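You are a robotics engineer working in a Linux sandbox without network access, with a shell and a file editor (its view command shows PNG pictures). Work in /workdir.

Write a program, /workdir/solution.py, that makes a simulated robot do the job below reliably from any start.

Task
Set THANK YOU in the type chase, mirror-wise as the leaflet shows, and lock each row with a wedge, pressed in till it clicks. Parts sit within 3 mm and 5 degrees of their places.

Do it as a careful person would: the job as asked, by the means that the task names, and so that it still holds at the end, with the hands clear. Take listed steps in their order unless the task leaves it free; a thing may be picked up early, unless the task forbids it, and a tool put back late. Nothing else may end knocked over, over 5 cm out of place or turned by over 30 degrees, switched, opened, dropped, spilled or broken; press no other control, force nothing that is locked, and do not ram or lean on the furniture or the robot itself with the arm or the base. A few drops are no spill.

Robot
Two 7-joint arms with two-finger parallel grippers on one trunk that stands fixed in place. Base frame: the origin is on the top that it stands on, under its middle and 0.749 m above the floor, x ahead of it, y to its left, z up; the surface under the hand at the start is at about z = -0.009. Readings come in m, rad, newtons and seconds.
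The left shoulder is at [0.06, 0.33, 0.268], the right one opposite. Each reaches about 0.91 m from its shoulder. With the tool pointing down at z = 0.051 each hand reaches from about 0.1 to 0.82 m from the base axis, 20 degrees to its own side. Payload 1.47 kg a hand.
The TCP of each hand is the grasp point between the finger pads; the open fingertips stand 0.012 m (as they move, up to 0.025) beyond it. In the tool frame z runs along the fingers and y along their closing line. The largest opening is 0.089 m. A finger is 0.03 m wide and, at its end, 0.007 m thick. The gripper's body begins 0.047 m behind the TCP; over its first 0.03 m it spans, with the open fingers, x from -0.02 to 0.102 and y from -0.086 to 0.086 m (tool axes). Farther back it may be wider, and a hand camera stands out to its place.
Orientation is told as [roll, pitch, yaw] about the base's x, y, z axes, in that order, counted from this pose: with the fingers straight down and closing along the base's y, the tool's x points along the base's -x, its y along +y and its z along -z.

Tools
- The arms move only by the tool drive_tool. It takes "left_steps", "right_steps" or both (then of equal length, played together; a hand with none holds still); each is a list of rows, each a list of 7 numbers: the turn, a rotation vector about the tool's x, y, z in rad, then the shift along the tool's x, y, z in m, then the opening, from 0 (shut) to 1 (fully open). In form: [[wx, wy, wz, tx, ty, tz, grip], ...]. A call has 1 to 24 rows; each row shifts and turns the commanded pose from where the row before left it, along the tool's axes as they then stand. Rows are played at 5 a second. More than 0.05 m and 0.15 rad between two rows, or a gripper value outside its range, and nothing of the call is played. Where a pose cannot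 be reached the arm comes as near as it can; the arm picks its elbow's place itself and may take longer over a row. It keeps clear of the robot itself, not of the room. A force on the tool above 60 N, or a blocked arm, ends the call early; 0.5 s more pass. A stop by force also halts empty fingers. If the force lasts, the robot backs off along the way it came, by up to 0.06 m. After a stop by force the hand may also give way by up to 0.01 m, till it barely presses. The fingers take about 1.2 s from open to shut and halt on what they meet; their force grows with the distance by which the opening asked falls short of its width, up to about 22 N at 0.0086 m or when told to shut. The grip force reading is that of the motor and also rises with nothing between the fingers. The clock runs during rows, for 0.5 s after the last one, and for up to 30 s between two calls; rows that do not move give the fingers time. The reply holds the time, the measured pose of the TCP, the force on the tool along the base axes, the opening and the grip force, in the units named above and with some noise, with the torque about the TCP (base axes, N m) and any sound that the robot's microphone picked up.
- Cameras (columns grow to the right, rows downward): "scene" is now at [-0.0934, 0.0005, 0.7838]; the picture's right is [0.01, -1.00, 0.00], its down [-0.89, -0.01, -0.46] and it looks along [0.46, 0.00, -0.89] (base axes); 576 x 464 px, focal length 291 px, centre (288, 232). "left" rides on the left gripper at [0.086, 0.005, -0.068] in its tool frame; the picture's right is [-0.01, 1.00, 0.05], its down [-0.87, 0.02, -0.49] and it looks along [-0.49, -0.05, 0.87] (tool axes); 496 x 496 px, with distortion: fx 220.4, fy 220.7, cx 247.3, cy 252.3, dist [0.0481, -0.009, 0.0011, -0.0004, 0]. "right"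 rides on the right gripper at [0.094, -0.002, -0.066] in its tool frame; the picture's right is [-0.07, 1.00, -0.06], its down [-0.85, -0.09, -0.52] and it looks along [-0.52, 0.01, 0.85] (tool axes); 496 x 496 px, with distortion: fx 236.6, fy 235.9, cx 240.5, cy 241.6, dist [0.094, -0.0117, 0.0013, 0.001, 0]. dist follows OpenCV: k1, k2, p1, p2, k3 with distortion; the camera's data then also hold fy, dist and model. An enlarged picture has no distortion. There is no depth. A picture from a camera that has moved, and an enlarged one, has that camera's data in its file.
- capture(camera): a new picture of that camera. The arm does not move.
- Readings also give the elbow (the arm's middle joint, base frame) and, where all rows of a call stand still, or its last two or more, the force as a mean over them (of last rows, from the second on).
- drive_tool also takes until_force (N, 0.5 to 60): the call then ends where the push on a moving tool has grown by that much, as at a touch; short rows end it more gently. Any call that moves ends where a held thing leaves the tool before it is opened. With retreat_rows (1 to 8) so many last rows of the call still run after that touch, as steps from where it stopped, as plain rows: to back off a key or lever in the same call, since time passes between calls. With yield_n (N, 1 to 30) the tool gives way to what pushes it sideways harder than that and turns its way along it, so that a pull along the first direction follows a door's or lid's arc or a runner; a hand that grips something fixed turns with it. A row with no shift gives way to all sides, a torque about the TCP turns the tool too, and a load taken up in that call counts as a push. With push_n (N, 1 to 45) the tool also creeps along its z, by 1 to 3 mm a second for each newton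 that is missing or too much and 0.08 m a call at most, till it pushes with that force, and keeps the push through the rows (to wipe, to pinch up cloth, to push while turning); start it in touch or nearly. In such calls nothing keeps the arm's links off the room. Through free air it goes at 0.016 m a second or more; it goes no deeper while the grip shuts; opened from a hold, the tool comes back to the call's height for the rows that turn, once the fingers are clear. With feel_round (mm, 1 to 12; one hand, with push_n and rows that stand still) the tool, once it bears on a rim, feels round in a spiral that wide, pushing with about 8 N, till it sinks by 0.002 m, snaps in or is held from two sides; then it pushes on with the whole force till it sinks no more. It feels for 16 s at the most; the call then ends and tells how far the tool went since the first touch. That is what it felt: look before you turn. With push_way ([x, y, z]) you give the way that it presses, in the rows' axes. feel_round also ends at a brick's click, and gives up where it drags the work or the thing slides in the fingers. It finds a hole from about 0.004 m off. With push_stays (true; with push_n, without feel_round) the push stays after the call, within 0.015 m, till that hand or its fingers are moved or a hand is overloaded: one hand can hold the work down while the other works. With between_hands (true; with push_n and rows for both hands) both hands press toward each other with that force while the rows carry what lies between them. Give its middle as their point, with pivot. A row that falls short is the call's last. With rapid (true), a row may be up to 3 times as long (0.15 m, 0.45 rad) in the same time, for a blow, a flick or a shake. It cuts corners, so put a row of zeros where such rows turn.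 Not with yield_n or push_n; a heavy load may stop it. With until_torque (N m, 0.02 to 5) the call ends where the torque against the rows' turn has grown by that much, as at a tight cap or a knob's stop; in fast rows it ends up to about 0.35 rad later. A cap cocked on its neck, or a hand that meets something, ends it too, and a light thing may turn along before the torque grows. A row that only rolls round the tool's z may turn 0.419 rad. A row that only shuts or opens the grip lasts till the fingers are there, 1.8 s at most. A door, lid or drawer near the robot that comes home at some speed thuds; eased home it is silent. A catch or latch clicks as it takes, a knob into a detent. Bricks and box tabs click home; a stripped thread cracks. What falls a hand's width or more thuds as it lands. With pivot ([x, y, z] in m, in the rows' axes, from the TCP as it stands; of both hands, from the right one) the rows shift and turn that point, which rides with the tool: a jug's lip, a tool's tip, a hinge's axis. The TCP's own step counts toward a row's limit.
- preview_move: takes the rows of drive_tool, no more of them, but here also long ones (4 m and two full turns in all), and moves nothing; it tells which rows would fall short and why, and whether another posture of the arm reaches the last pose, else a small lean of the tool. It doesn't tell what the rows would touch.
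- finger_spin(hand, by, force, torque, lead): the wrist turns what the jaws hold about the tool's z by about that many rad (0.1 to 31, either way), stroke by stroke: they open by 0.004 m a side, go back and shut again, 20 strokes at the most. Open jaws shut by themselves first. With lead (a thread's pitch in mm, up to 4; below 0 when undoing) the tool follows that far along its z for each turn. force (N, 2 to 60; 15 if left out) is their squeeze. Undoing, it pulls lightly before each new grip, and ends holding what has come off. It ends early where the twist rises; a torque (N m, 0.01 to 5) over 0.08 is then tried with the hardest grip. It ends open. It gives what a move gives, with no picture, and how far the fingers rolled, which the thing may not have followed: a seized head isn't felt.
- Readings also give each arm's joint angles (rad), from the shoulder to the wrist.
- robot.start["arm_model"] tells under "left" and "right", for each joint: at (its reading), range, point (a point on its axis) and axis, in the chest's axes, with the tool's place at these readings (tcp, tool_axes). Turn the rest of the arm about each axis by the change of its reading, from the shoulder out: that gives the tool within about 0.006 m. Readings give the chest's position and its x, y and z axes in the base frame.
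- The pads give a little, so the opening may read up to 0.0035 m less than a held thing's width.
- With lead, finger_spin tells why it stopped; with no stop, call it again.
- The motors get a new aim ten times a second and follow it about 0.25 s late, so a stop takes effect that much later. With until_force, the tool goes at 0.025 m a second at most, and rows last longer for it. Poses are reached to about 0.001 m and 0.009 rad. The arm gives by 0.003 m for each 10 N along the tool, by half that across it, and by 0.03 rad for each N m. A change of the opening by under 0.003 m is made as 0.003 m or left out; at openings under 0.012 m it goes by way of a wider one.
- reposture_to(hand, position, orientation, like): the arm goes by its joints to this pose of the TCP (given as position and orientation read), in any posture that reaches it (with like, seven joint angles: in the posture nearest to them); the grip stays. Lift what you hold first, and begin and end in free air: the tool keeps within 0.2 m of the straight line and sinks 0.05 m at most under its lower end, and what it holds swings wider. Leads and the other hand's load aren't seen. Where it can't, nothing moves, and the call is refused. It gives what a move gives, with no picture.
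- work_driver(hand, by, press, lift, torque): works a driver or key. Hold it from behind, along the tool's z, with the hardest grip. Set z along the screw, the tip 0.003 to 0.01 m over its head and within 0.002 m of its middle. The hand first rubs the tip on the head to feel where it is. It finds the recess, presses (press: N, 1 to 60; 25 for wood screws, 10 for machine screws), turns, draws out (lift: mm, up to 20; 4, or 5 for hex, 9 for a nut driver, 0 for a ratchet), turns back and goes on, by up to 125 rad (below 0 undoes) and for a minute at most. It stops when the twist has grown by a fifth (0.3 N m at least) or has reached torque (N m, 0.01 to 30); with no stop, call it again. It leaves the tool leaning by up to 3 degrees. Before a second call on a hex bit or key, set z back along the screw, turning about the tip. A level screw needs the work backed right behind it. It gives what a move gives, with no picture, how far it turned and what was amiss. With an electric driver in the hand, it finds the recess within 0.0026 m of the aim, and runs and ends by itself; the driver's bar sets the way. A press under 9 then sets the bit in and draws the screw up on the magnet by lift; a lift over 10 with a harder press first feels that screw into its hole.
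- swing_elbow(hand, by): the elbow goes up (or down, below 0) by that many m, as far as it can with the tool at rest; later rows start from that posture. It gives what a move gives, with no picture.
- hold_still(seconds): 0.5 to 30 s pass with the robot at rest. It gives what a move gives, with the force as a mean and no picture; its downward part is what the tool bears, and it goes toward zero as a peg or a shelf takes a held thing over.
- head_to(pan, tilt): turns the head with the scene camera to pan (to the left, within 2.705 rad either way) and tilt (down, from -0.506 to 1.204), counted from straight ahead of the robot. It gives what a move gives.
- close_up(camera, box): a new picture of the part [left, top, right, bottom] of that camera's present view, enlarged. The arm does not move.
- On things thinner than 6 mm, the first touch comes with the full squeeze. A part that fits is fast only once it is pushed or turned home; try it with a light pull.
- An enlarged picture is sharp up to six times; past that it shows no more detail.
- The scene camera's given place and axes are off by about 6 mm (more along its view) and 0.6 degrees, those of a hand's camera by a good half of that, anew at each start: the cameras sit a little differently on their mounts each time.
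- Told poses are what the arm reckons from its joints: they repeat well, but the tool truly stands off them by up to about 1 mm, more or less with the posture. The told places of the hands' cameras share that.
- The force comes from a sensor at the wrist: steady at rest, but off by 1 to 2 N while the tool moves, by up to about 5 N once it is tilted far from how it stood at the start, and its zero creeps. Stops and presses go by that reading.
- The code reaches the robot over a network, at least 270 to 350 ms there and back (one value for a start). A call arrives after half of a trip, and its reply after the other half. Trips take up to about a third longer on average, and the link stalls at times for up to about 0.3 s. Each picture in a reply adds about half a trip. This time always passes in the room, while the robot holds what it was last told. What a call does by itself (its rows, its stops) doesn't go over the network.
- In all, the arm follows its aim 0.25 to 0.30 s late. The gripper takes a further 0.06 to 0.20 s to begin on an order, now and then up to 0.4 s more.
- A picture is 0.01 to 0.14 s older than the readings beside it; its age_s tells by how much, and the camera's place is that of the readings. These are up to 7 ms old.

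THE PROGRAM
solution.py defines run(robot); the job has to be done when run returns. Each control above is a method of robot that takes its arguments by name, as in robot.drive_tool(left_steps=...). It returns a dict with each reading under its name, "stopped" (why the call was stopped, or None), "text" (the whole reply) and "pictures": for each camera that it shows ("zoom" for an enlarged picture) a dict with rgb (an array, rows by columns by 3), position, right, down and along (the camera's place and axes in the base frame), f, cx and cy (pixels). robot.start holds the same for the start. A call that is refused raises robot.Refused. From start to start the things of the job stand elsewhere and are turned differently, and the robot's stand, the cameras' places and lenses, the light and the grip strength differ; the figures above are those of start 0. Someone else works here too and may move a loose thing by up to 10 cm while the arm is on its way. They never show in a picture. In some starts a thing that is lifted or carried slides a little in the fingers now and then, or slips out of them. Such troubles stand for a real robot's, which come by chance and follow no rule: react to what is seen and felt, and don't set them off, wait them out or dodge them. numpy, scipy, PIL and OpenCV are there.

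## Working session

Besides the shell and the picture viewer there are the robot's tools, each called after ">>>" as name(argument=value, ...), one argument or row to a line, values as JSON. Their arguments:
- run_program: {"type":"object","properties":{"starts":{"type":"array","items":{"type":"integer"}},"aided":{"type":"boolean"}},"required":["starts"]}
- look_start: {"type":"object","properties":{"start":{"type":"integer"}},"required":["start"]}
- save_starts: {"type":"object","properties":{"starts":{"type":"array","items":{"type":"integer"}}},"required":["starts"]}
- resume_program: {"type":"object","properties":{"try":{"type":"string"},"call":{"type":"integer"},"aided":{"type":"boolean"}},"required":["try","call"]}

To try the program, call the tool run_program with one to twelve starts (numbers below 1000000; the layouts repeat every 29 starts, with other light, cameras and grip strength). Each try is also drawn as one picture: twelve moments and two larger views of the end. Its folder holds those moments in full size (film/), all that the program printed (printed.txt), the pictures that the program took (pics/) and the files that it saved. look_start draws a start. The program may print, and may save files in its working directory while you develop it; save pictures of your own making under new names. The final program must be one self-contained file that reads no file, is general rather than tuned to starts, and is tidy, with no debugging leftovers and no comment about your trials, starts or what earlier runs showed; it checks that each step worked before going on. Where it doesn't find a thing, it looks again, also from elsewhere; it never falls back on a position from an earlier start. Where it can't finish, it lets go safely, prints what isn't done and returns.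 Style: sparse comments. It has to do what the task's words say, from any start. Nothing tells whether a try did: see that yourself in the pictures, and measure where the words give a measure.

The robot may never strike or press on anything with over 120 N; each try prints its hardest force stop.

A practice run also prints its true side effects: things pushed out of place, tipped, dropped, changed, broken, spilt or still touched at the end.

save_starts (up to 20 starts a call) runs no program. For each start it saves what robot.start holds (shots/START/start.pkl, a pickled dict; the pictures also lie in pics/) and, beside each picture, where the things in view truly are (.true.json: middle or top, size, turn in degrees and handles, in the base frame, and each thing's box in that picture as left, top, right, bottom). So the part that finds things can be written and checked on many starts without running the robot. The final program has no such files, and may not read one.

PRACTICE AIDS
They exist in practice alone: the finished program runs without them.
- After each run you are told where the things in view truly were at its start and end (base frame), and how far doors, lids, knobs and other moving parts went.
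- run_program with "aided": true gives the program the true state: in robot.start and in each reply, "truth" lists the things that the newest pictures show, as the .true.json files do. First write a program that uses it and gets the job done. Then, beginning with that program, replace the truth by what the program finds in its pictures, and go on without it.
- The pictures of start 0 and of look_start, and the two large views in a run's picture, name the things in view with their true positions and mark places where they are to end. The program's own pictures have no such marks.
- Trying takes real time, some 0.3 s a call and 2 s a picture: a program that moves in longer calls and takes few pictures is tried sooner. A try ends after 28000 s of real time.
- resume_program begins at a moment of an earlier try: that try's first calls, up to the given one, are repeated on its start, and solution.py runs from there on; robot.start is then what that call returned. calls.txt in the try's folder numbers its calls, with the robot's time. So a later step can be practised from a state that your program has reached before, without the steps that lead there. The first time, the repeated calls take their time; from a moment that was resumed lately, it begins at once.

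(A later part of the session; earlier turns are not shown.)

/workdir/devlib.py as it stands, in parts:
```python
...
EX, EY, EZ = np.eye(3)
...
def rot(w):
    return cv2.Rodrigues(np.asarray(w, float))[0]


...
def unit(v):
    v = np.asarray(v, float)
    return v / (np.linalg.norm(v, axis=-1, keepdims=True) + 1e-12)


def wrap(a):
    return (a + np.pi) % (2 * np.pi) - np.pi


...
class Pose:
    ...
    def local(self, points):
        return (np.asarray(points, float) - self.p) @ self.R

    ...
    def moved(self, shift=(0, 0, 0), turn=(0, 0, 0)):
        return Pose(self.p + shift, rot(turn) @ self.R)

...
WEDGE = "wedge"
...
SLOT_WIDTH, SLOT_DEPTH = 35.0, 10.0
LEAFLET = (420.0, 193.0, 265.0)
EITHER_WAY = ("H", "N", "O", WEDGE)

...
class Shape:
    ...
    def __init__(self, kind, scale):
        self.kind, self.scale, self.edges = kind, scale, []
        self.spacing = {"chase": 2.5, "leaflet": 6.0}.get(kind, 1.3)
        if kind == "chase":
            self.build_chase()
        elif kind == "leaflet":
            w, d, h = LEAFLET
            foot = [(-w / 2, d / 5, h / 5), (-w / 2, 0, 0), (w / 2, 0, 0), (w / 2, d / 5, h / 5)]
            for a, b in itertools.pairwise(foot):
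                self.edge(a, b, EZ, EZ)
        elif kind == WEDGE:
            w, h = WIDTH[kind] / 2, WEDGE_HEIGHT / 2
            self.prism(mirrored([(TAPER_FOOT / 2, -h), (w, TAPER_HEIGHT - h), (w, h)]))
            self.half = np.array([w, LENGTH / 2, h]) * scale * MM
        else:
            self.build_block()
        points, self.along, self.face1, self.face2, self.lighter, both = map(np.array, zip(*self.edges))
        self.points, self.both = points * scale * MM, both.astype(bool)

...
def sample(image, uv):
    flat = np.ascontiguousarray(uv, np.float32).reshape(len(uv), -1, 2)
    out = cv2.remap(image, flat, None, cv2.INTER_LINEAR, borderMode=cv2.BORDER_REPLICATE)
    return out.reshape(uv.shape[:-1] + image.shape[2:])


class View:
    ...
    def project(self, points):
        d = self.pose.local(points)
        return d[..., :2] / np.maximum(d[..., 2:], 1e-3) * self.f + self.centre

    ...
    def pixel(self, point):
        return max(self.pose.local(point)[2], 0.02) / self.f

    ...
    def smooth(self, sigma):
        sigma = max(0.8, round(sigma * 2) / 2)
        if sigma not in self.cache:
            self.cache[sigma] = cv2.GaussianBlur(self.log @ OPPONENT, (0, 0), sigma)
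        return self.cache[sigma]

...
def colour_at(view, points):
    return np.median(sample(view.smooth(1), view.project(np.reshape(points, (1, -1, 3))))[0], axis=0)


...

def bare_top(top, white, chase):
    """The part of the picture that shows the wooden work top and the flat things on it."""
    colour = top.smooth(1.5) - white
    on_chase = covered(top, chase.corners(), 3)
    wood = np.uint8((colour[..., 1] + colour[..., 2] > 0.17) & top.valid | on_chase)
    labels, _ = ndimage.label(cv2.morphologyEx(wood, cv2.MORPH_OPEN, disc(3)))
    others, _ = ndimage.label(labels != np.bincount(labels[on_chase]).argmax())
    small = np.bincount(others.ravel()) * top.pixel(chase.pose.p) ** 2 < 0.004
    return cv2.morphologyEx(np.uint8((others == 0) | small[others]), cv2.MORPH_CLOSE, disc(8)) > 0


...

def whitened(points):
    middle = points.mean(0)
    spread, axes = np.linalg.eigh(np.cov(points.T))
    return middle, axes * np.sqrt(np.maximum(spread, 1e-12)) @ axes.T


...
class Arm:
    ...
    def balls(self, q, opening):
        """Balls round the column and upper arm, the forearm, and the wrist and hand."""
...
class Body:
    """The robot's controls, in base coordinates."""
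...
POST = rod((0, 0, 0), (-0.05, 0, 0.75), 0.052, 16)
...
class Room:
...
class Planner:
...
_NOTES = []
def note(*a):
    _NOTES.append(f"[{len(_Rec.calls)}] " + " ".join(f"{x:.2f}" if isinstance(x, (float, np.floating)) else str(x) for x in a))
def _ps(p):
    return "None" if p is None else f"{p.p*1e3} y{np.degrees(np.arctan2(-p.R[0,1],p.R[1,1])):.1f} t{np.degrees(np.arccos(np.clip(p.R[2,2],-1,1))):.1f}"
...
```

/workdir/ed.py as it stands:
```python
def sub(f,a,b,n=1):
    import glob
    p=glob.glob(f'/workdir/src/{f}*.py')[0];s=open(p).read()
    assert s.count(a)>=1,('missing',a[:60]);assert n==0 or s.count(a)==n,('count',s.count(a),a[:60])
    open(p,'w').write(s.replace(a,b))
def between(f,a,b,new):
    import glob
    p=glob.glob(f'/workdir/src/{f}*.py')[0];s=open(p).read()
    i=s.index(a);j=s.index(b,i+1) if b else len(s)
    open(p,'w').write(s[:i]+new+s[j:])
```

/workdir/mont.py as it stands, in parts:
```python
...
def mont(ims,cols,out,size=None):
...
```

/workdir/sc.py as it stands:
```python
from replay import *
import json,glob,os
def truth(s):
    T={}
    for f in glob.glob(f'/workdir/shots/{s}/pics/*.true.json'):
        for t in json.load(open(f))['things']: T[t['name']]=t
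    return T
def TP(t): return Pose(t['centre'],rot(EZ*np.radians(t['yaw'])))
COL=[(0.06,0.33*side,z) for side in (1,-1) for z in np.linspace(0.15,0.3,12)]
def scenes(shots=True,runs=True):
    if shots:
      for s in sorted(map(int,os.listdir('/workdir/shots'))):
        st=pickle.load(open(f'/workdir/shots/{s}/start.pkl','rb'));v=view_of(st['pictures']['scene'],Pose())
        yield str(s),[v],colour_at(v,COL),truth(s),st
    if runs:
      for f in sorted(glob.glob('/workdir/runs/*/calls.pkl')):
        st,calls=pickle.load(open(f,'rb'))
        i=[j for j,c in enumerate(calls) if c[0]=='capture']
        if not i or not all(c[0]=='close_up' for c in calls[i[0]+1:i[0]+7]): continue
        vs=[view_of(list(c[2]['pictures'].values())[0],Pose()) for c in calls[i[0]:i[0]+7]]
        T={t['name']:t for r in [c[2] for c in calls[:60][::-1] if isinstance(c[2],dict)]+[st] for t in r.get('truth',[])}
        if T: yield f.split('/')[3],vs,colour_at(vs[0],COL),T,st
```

View /workdir/v1.png

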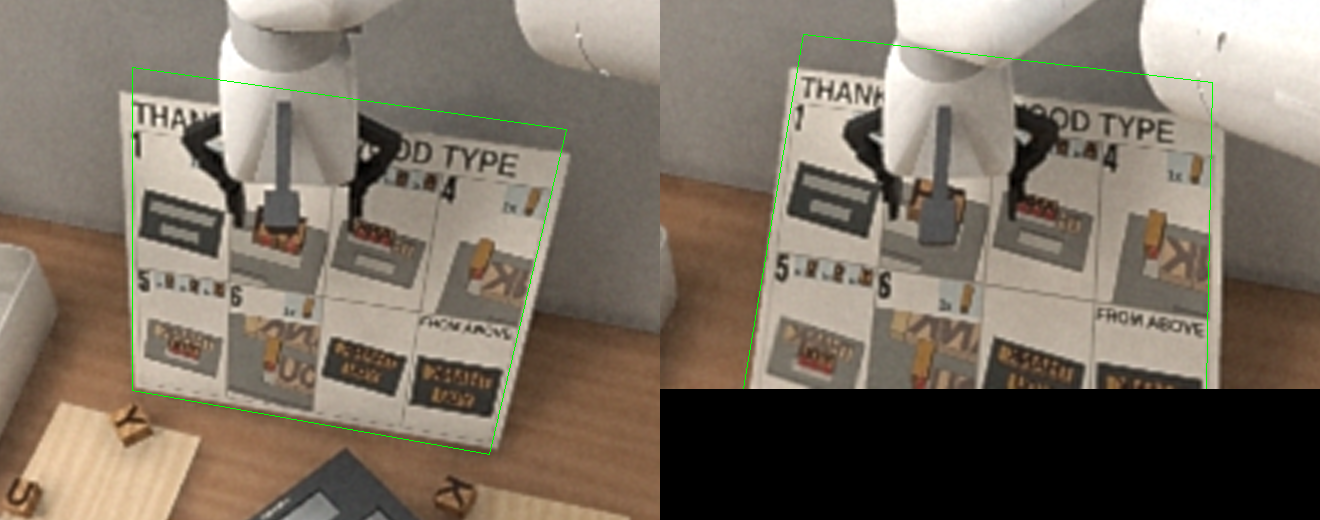

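```bash
cd /workdir && cat ed.py build.sh && cp -r src src_v1 && cat > e1.py <<'E'
from ed import *
sub('b','LEAFLET = (420.0, 193.0, 265.0)\n','')
sub('b','''        self.spacing = {"chase": 2.5, "leaflet": 6.0}.get(kind, 1.3)''','''        self.spacing = 2.5 if kind == "chase" else 1.3''')
between('b','        elif kind == "leaflet":','        elif kind == WEDGE:','')
between('d','def bare_top(','def whitened(','''def woodiness(view, white, hidden):
    """1 where the picture has the colour of the wooden top, 0 where it is pale or gaudy, NaN where it is hidden."""
    middle = [(x, y, 0) for x in np.linspace(0.05, 0.45, 15) for y in np.linspace(-0.25, 0.25, 15)]
    warmth = (view.smooth(0.8) - white)[..., 1:].sum(-1) / (colour_at(view, middle) - white)[1:].sum()
    wood = np.where(hidden, np.nan, np.clip(np.minimum(warmth, 2.8 - warmth), 0, 1))
    return np.pad(np.float32(wood[1:-1, 1:-1]), 1, constant_values=np.nan)


def fit_outline(view, wood, corners, guess, span, turn):
    """Places an outline so that it has the wooden top on its right and a pale thing on its left."""
    corners = np.array(corners, float)
    edges = [(point, np.cross(unit((b - a) * (1, 1, 0)), EZ)) for a, b in itertools.pairwise(corners)
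             for point in np.linspace(a, b, int(np.linalg.norm(b - a) / 0.016) + 2)[1:-1]]
    points, outward = map(np.array, zip(*edges))
    for step, band in ((0.012, 0.016), (0.004, 0.009), (0.001, 0.005)):
        ticks = [np.arange(-reach, reach + 1e-6, step) for reach in span]
        shifts = np.array([(x, y, 0) for x in ticks[0] for y in ticks[1]])
        fits = []
        for angle in np.arange(-turn, turn + 1e-6, 4 * step):
            pose = guess.moved(turn=EZ * angle)
            right, left = (sample(wood, view.project(pose(points + side * band * outward) + shifts[:, None]))
                           for side in (1, -1))
            contrast = np.nan_to_num(right - left, nan=0.1).mean(1)
            fits.append((contrast.max(), pose.moved(shifts[contrast.argmax()])))
        contrast, guess = max(fits, key=lambda fit: fit[0])
        span, turn = np.minimum(span, 2 * step), 4 * step
    note("outline", _ps(guess), contrast)  #D
    return guess if contrast > 0.17 else None


''')
E
python3 e1.py; cat > t1.py <<'E'
from sc import *
import time
LEAFLET=(0.42,0.153,0.265);BASKET=(0.24,0.32,0.092)
ims=[]
for name,vs,white,T,st in scenes():
    v=vs[0];B=Body(type('R',(),dict(start=st)))
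    if len(vs)>1:
        P=Planner(B.arms,Room())
        for n,a in B.arms.items(): a.q=P.parking[n].q
    t0=time.time()
    robot=np.zeros(v.valid.shape,np.uint8)
    for ball in np.vstack([POST] + [b for arm in B.arms.values() for b in arm.balls(arm.q, arm.width)]):
        if v.pose.local(ball[:3])[2] > 0.2:
            cv2.circle(robot, v.project(ball[:3]).astype(int).tolist(), int((ball[3] + 0.025) / v.pixel(ball[:3])), 1, -1)
    wood=woodiness(v,white,robot>0);z=T['type chase']['foot_top_z'][0]
    w,d,h=LEAFLET;L._NOTES.clear()
    lf=fit_outline(v,wood,[(-w/2,d/3,h/3),(-w/2,0,0),(w/2,0,0),(w/2,d/3,h/3)],Pose((0.48,0,z),rot(-EZ*np.pi/2)),(0.18,0.36),0.48)
    bk=fit_outline(v,wood,[(-0.16,0,0),(0,0,0),(0,0.27,0)],Pose((0.3,0.38,z),lf.R),(0.204,0.24),0.096)
    wl=fit_outline(v,wood,[(0,0.4,0),(0,-0.4,0)],Pose((0.2,-0.7,z),lf.R),(0,0.24),0.096)
    TL=TP(T['type leaflet'])*Pose((0,-0.0965,0))
    o=f"{name:12s} {time.time()-t0:.1f}s c={[n.split()[-1] for n in L._NOTES]} leaf {(TL.local(lf.p)[:2]*1e3).round()} {np.degrees(wrap(lf.yaw-TL.yaw)):.1f}"
    if wl: o+=f" wall {wl.p[1]:.3f} {np.degrees(wrap(wl.yaw-TL.yaw)):.1f}"
    if 'shirt basket' in T and bk:
        b=T['shirt basket'];o+=f" basket {((TP(b).local(bk.p)+np.array(b['size'])/2)[:2]*1e3).round()} {np.degrees(wrap(bk.yaw+np.pi/2-TP(b).yaw)):.1f}"
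    print(o)
    im=v.rgb[...,::-1].copy()
    for P,c in ((lf,[(-w/2,d,h),(-w/2,0,0),(w/2,0,0),(w/2,d,h),(-w/2,d,h)]),(bk,[(-0.2,0,0),(0,0,0),(0,0.3,0)]),(wl,[(0,0.4,0),(0,-0.4,0)])):
        if P: cv2.polylines(im,[v.project(P(c)).round().astype(np.int32)],False,(0,255,0),2)
    ims.append(im)
mont(ims,8,'v1.png',240)
E
python3 t1.py
```

```text
def sub(f,a,b,n=1):
    import glob
    p=glob.glob(f'/workdir/src/{f}*.py')[0];s=open(p).read()
    assert s.count(a)>=1,('missing',a[:60]);assert n==0 or s.count(a)==n,('count',s.count(a),a[:60])
    open(p,'w').write(s.replace(a,b))
def between(f,a,b,new):
    import glob
    p=glob.glob(f'/workdir/src/{f}*.py')[0];s=open(p).read()
    i=s.index(a);j=s.index(b,i+1) if b else len(s)
    open(p,'w').write(s[:i]+new+s[j:])
#!/bin/bash
cd /workdir; cat src/*.py > lib.py; cat lib.py "$@" > solution.py
0            0.2s c=['0.60', '0.39', '0.32'] leaf [-11.  -5.] -0.5 wall -0.667 -0.5
1            0.1s c=['0.48', '0.24', '0.27'] leaf [6. 8.] 1.4 wall -0.567 -3.1 basket [76. -1.] 2.5
2            0.1s c=['0.51', '0.42', '0.34'] leaf [-15.  11.] -0.0 wall -0.591 2.0 basket [11. 22.] 1.0
3            0.2s c=['0.50', '0.38', '0.34'] leaf [ 3. -8.] 0.6 wall -0.641 -2.1
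4            0.1s c=['0.50', '0.36', '0.35'] leaf [-6. -8.] 0.9 wall -0.601 2.1 basket [-8.  2.] 0.6
5            0.1s c=['0.48', '0.43', '0.26'] leaf [-2. -5.] -0.5 wall -0.690 0.2 basket [-4.  7.] -0.2
6            0.1s c=['0.54', '0.35', '0.30'] leaf [8. 1.] -0.7 wall -0.634 1.6 basket [ 5. -5.] -0.2
7            0.1s c=['0.61', '0.41', '0.26'] leaf [12.  9.] 0.0 wall -0.698 0.2
8            0.2s c=['0.70', '0.55', '0.40'] leaf [1. 2.] -0.2 wall -0.725 0.9 basket [8. 1.] 0.1
9            0.2s c=['0.45', '0.32', '0.26'] leaf [-20.  21.] 0.5 wall -0.616 1.5 basket [42. 26.] 0.5
10           0.2s c=['0.58', '0.53', '0.44'] leaf [-10.   8.] -0.3 wall -0.597 -1.0
11           0.1s c=['0.44', '0.31', '0.28'] leaf [-9. 16.] 0.2 wall -0.601 3.2 basket [21.  7.] 1.3
12           0.1s c=['0.40', '0.38', '0.27'] leaf [-4. 19.] -0.4 wall -0.692 0.5
13           0.1s c=['0.40', '0.23', '0.09'] leaf [-1. -2.] -2.0
14           0.2s c=['0.50', '0.40', '0.34'] leaf [ 4. 10.] -0.1 wall -0.638 1.5
15           0.1s c=['0.57', '0.31', '0.30'] leaf [-6. -6.] 0.4 wall -0.634 2.2 basket [-3.  8.] -0.5
16           0.1s c=['0.52', '0.34', '0.16'] leaf [-6. -4.] 0.3
17           0.1s c=['0.63', '0.43', '0.31'] leaf [-8. -7.] -0.2 wall -0.629 -0.2
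18           0.1s c=['0.56', '0.49', '0.39'] leaf [ -9. -14.] -0.8 wall -0.668 -1.0 basket [-2. 10.] -0.4
19           0.1s c=['0.55', '0.46', '0.27'] leaf [-4. -8.] 0.7 wall -0.631 1.6 basket [-8.  5.] 0.4
20           0.1s c=['0.57', '0.42', '0.13'] leaf [-16.   6.] 0.3
29           0.1s c=['0.44', '0.41', '0.22'] leaf [ 1. -0.] -1.4 wall -0.700 -0.9 basket [6. 4.] -0.1
30           0.1s c=['0.46', '0.30', '0.28'] leaf [-7. -5.] 1.2 wall -0.534 -1.5 basket [ 190. -254.] 5.0
33           0.1s c=['0.55', '0.41', '0.39'] leaf [ 1. -6.] -0.0 wall -0.606 1.6 basket [-4. -2.] -0.1
34           0.1s c=['0.46', '0.38', '0.23'] leaf [-4.  5.] -0.5 wall -0.682 0.5 basket [7. 4.] 0.5
37           0.1s c=['0.52', '0.39', '0.34'] leaf [ 5. -1.] -0.5 wall -0.728 1.4 basket [ 7. -4.] 0.1
41           0.1s c=['0.69', '0.58', '0.37'] leaf [-15.   1.] 0.5 wall -0.699 2.3
42           0.1s c=['0.59', '0.43', '0.24'] leaf [-14.   3.] -1.1 wall -0.688 0.7
44           0.1s c=['0.68', '0.38', '0.30'] leaf [ 1. -7.] 0.1 wall -0.644 2.2 basket [-0.  2.] 0.9
49           0.1s c=['0.42', '0.26', '0.11'] leaf [0. 8.] 0.0
58           0.1s c=['0.52', '0.38', '0.27'] leaf [-7. -2.] -1.1 wall -0.666 -1.8
59           0.1s c=['0.62', '0.24', '0.28'] leaf [ 1. -1.] 0.7 wall -0.548 -1.5 basket [21. -1.] 1.4
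62           0.1s c=['0.62', '0.47', '0.39'] leaf [-7.  5.] -0.5 wall -0.596 1.1 basket [10.  6.] 0.4
63           0.1s c=['0.49', '0.43', '0.26'] leaf [-8. 23.] 0.2 wall -0.695 0.0 basket [16.  6.] 1.4
70           0.1s c=['0.49', '0.42', '0.26'] leaf [-0. -6.] 0.5 wall -0.711 1.9 basket [-4.  1.] 0.1
71           0.1s c=['0.48', '0.41', '0.21'] leaf [0. 4.] -0.4 wall -0.703 0.7
73           0.1s c=['0.51', '0.45', '0.28'] leaf [ 3. 15.] 0.6 wall -0.652 1.0 basket [12. -1.] 0.2
78           0.1s c=['0.70', '0.38', '0.31'] leaf [ 4. -2.] -0.4 wall -0.690 2.3
87           0.1s c=['0.48', '0.33', '0.24'] leaf [ 5. -1.] -0.2 wall -0.699 -0.5
88           0.1s c=['0.51', '0.31', '0.23'] leaf [-7.  8.] 0.3 wall -0.540 -2.5 basket [44. 15.] 0.2
92           0.1s c=['0.46', '0.42', '0.24'] leaf [-5. -7.] -0.7 wall -0.679 0.2 basket [-4.  8.] 0.0
011_start17  0.1s c=['0.65', '0.32', '0.24'] leaf [-8. -7.] -0.5 wall -0.628 -0.2 basket [-0. 13.] -1.3
012_start0   0.1s c=['0.60', '0.38', '0.23'] leaf [-9. -5.] -0.5 wall -0.670 0.2 basket [34.  4.] 1.0
012_start12  0.1s c=['0.47', '0.34', '0.26'] leaf [-9. 18.] -1.1 wall -0.683 0.7 basket [27. 10.] -0.6
012_start20  0.1s c=['0.59', '0.34', '0.24'] leaf [-16.   2.] 0.5 wall -0.670 3.0 basket [15. 15.] 1.2
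012_start3   0.1s c=['0.49', '0.38', '0.27'] leaf [ 4. -7.] 0.6 wall -0.642 -2.4 basket [-6. -1.] 0.2
012_start4   0.1s c=['0.52', '0.37', '0.24'] leaf [-4. -6.] 0.7 wall -0.602 1.8 basket [-4. -1.] 1.3
012_start5   0.1s c=['0.52', '0.32', '0.24'] leaf [ 2. -2.] -0.5 wall -0.694 -0.2 basket [45.  4.] 0.5
012_start8   0.2s c=['0.55', '0.46', '0.35'] leaf [0. 2.] -0.0 wall -0.723 0.9 basket [ 9. -0.] 0.6
```

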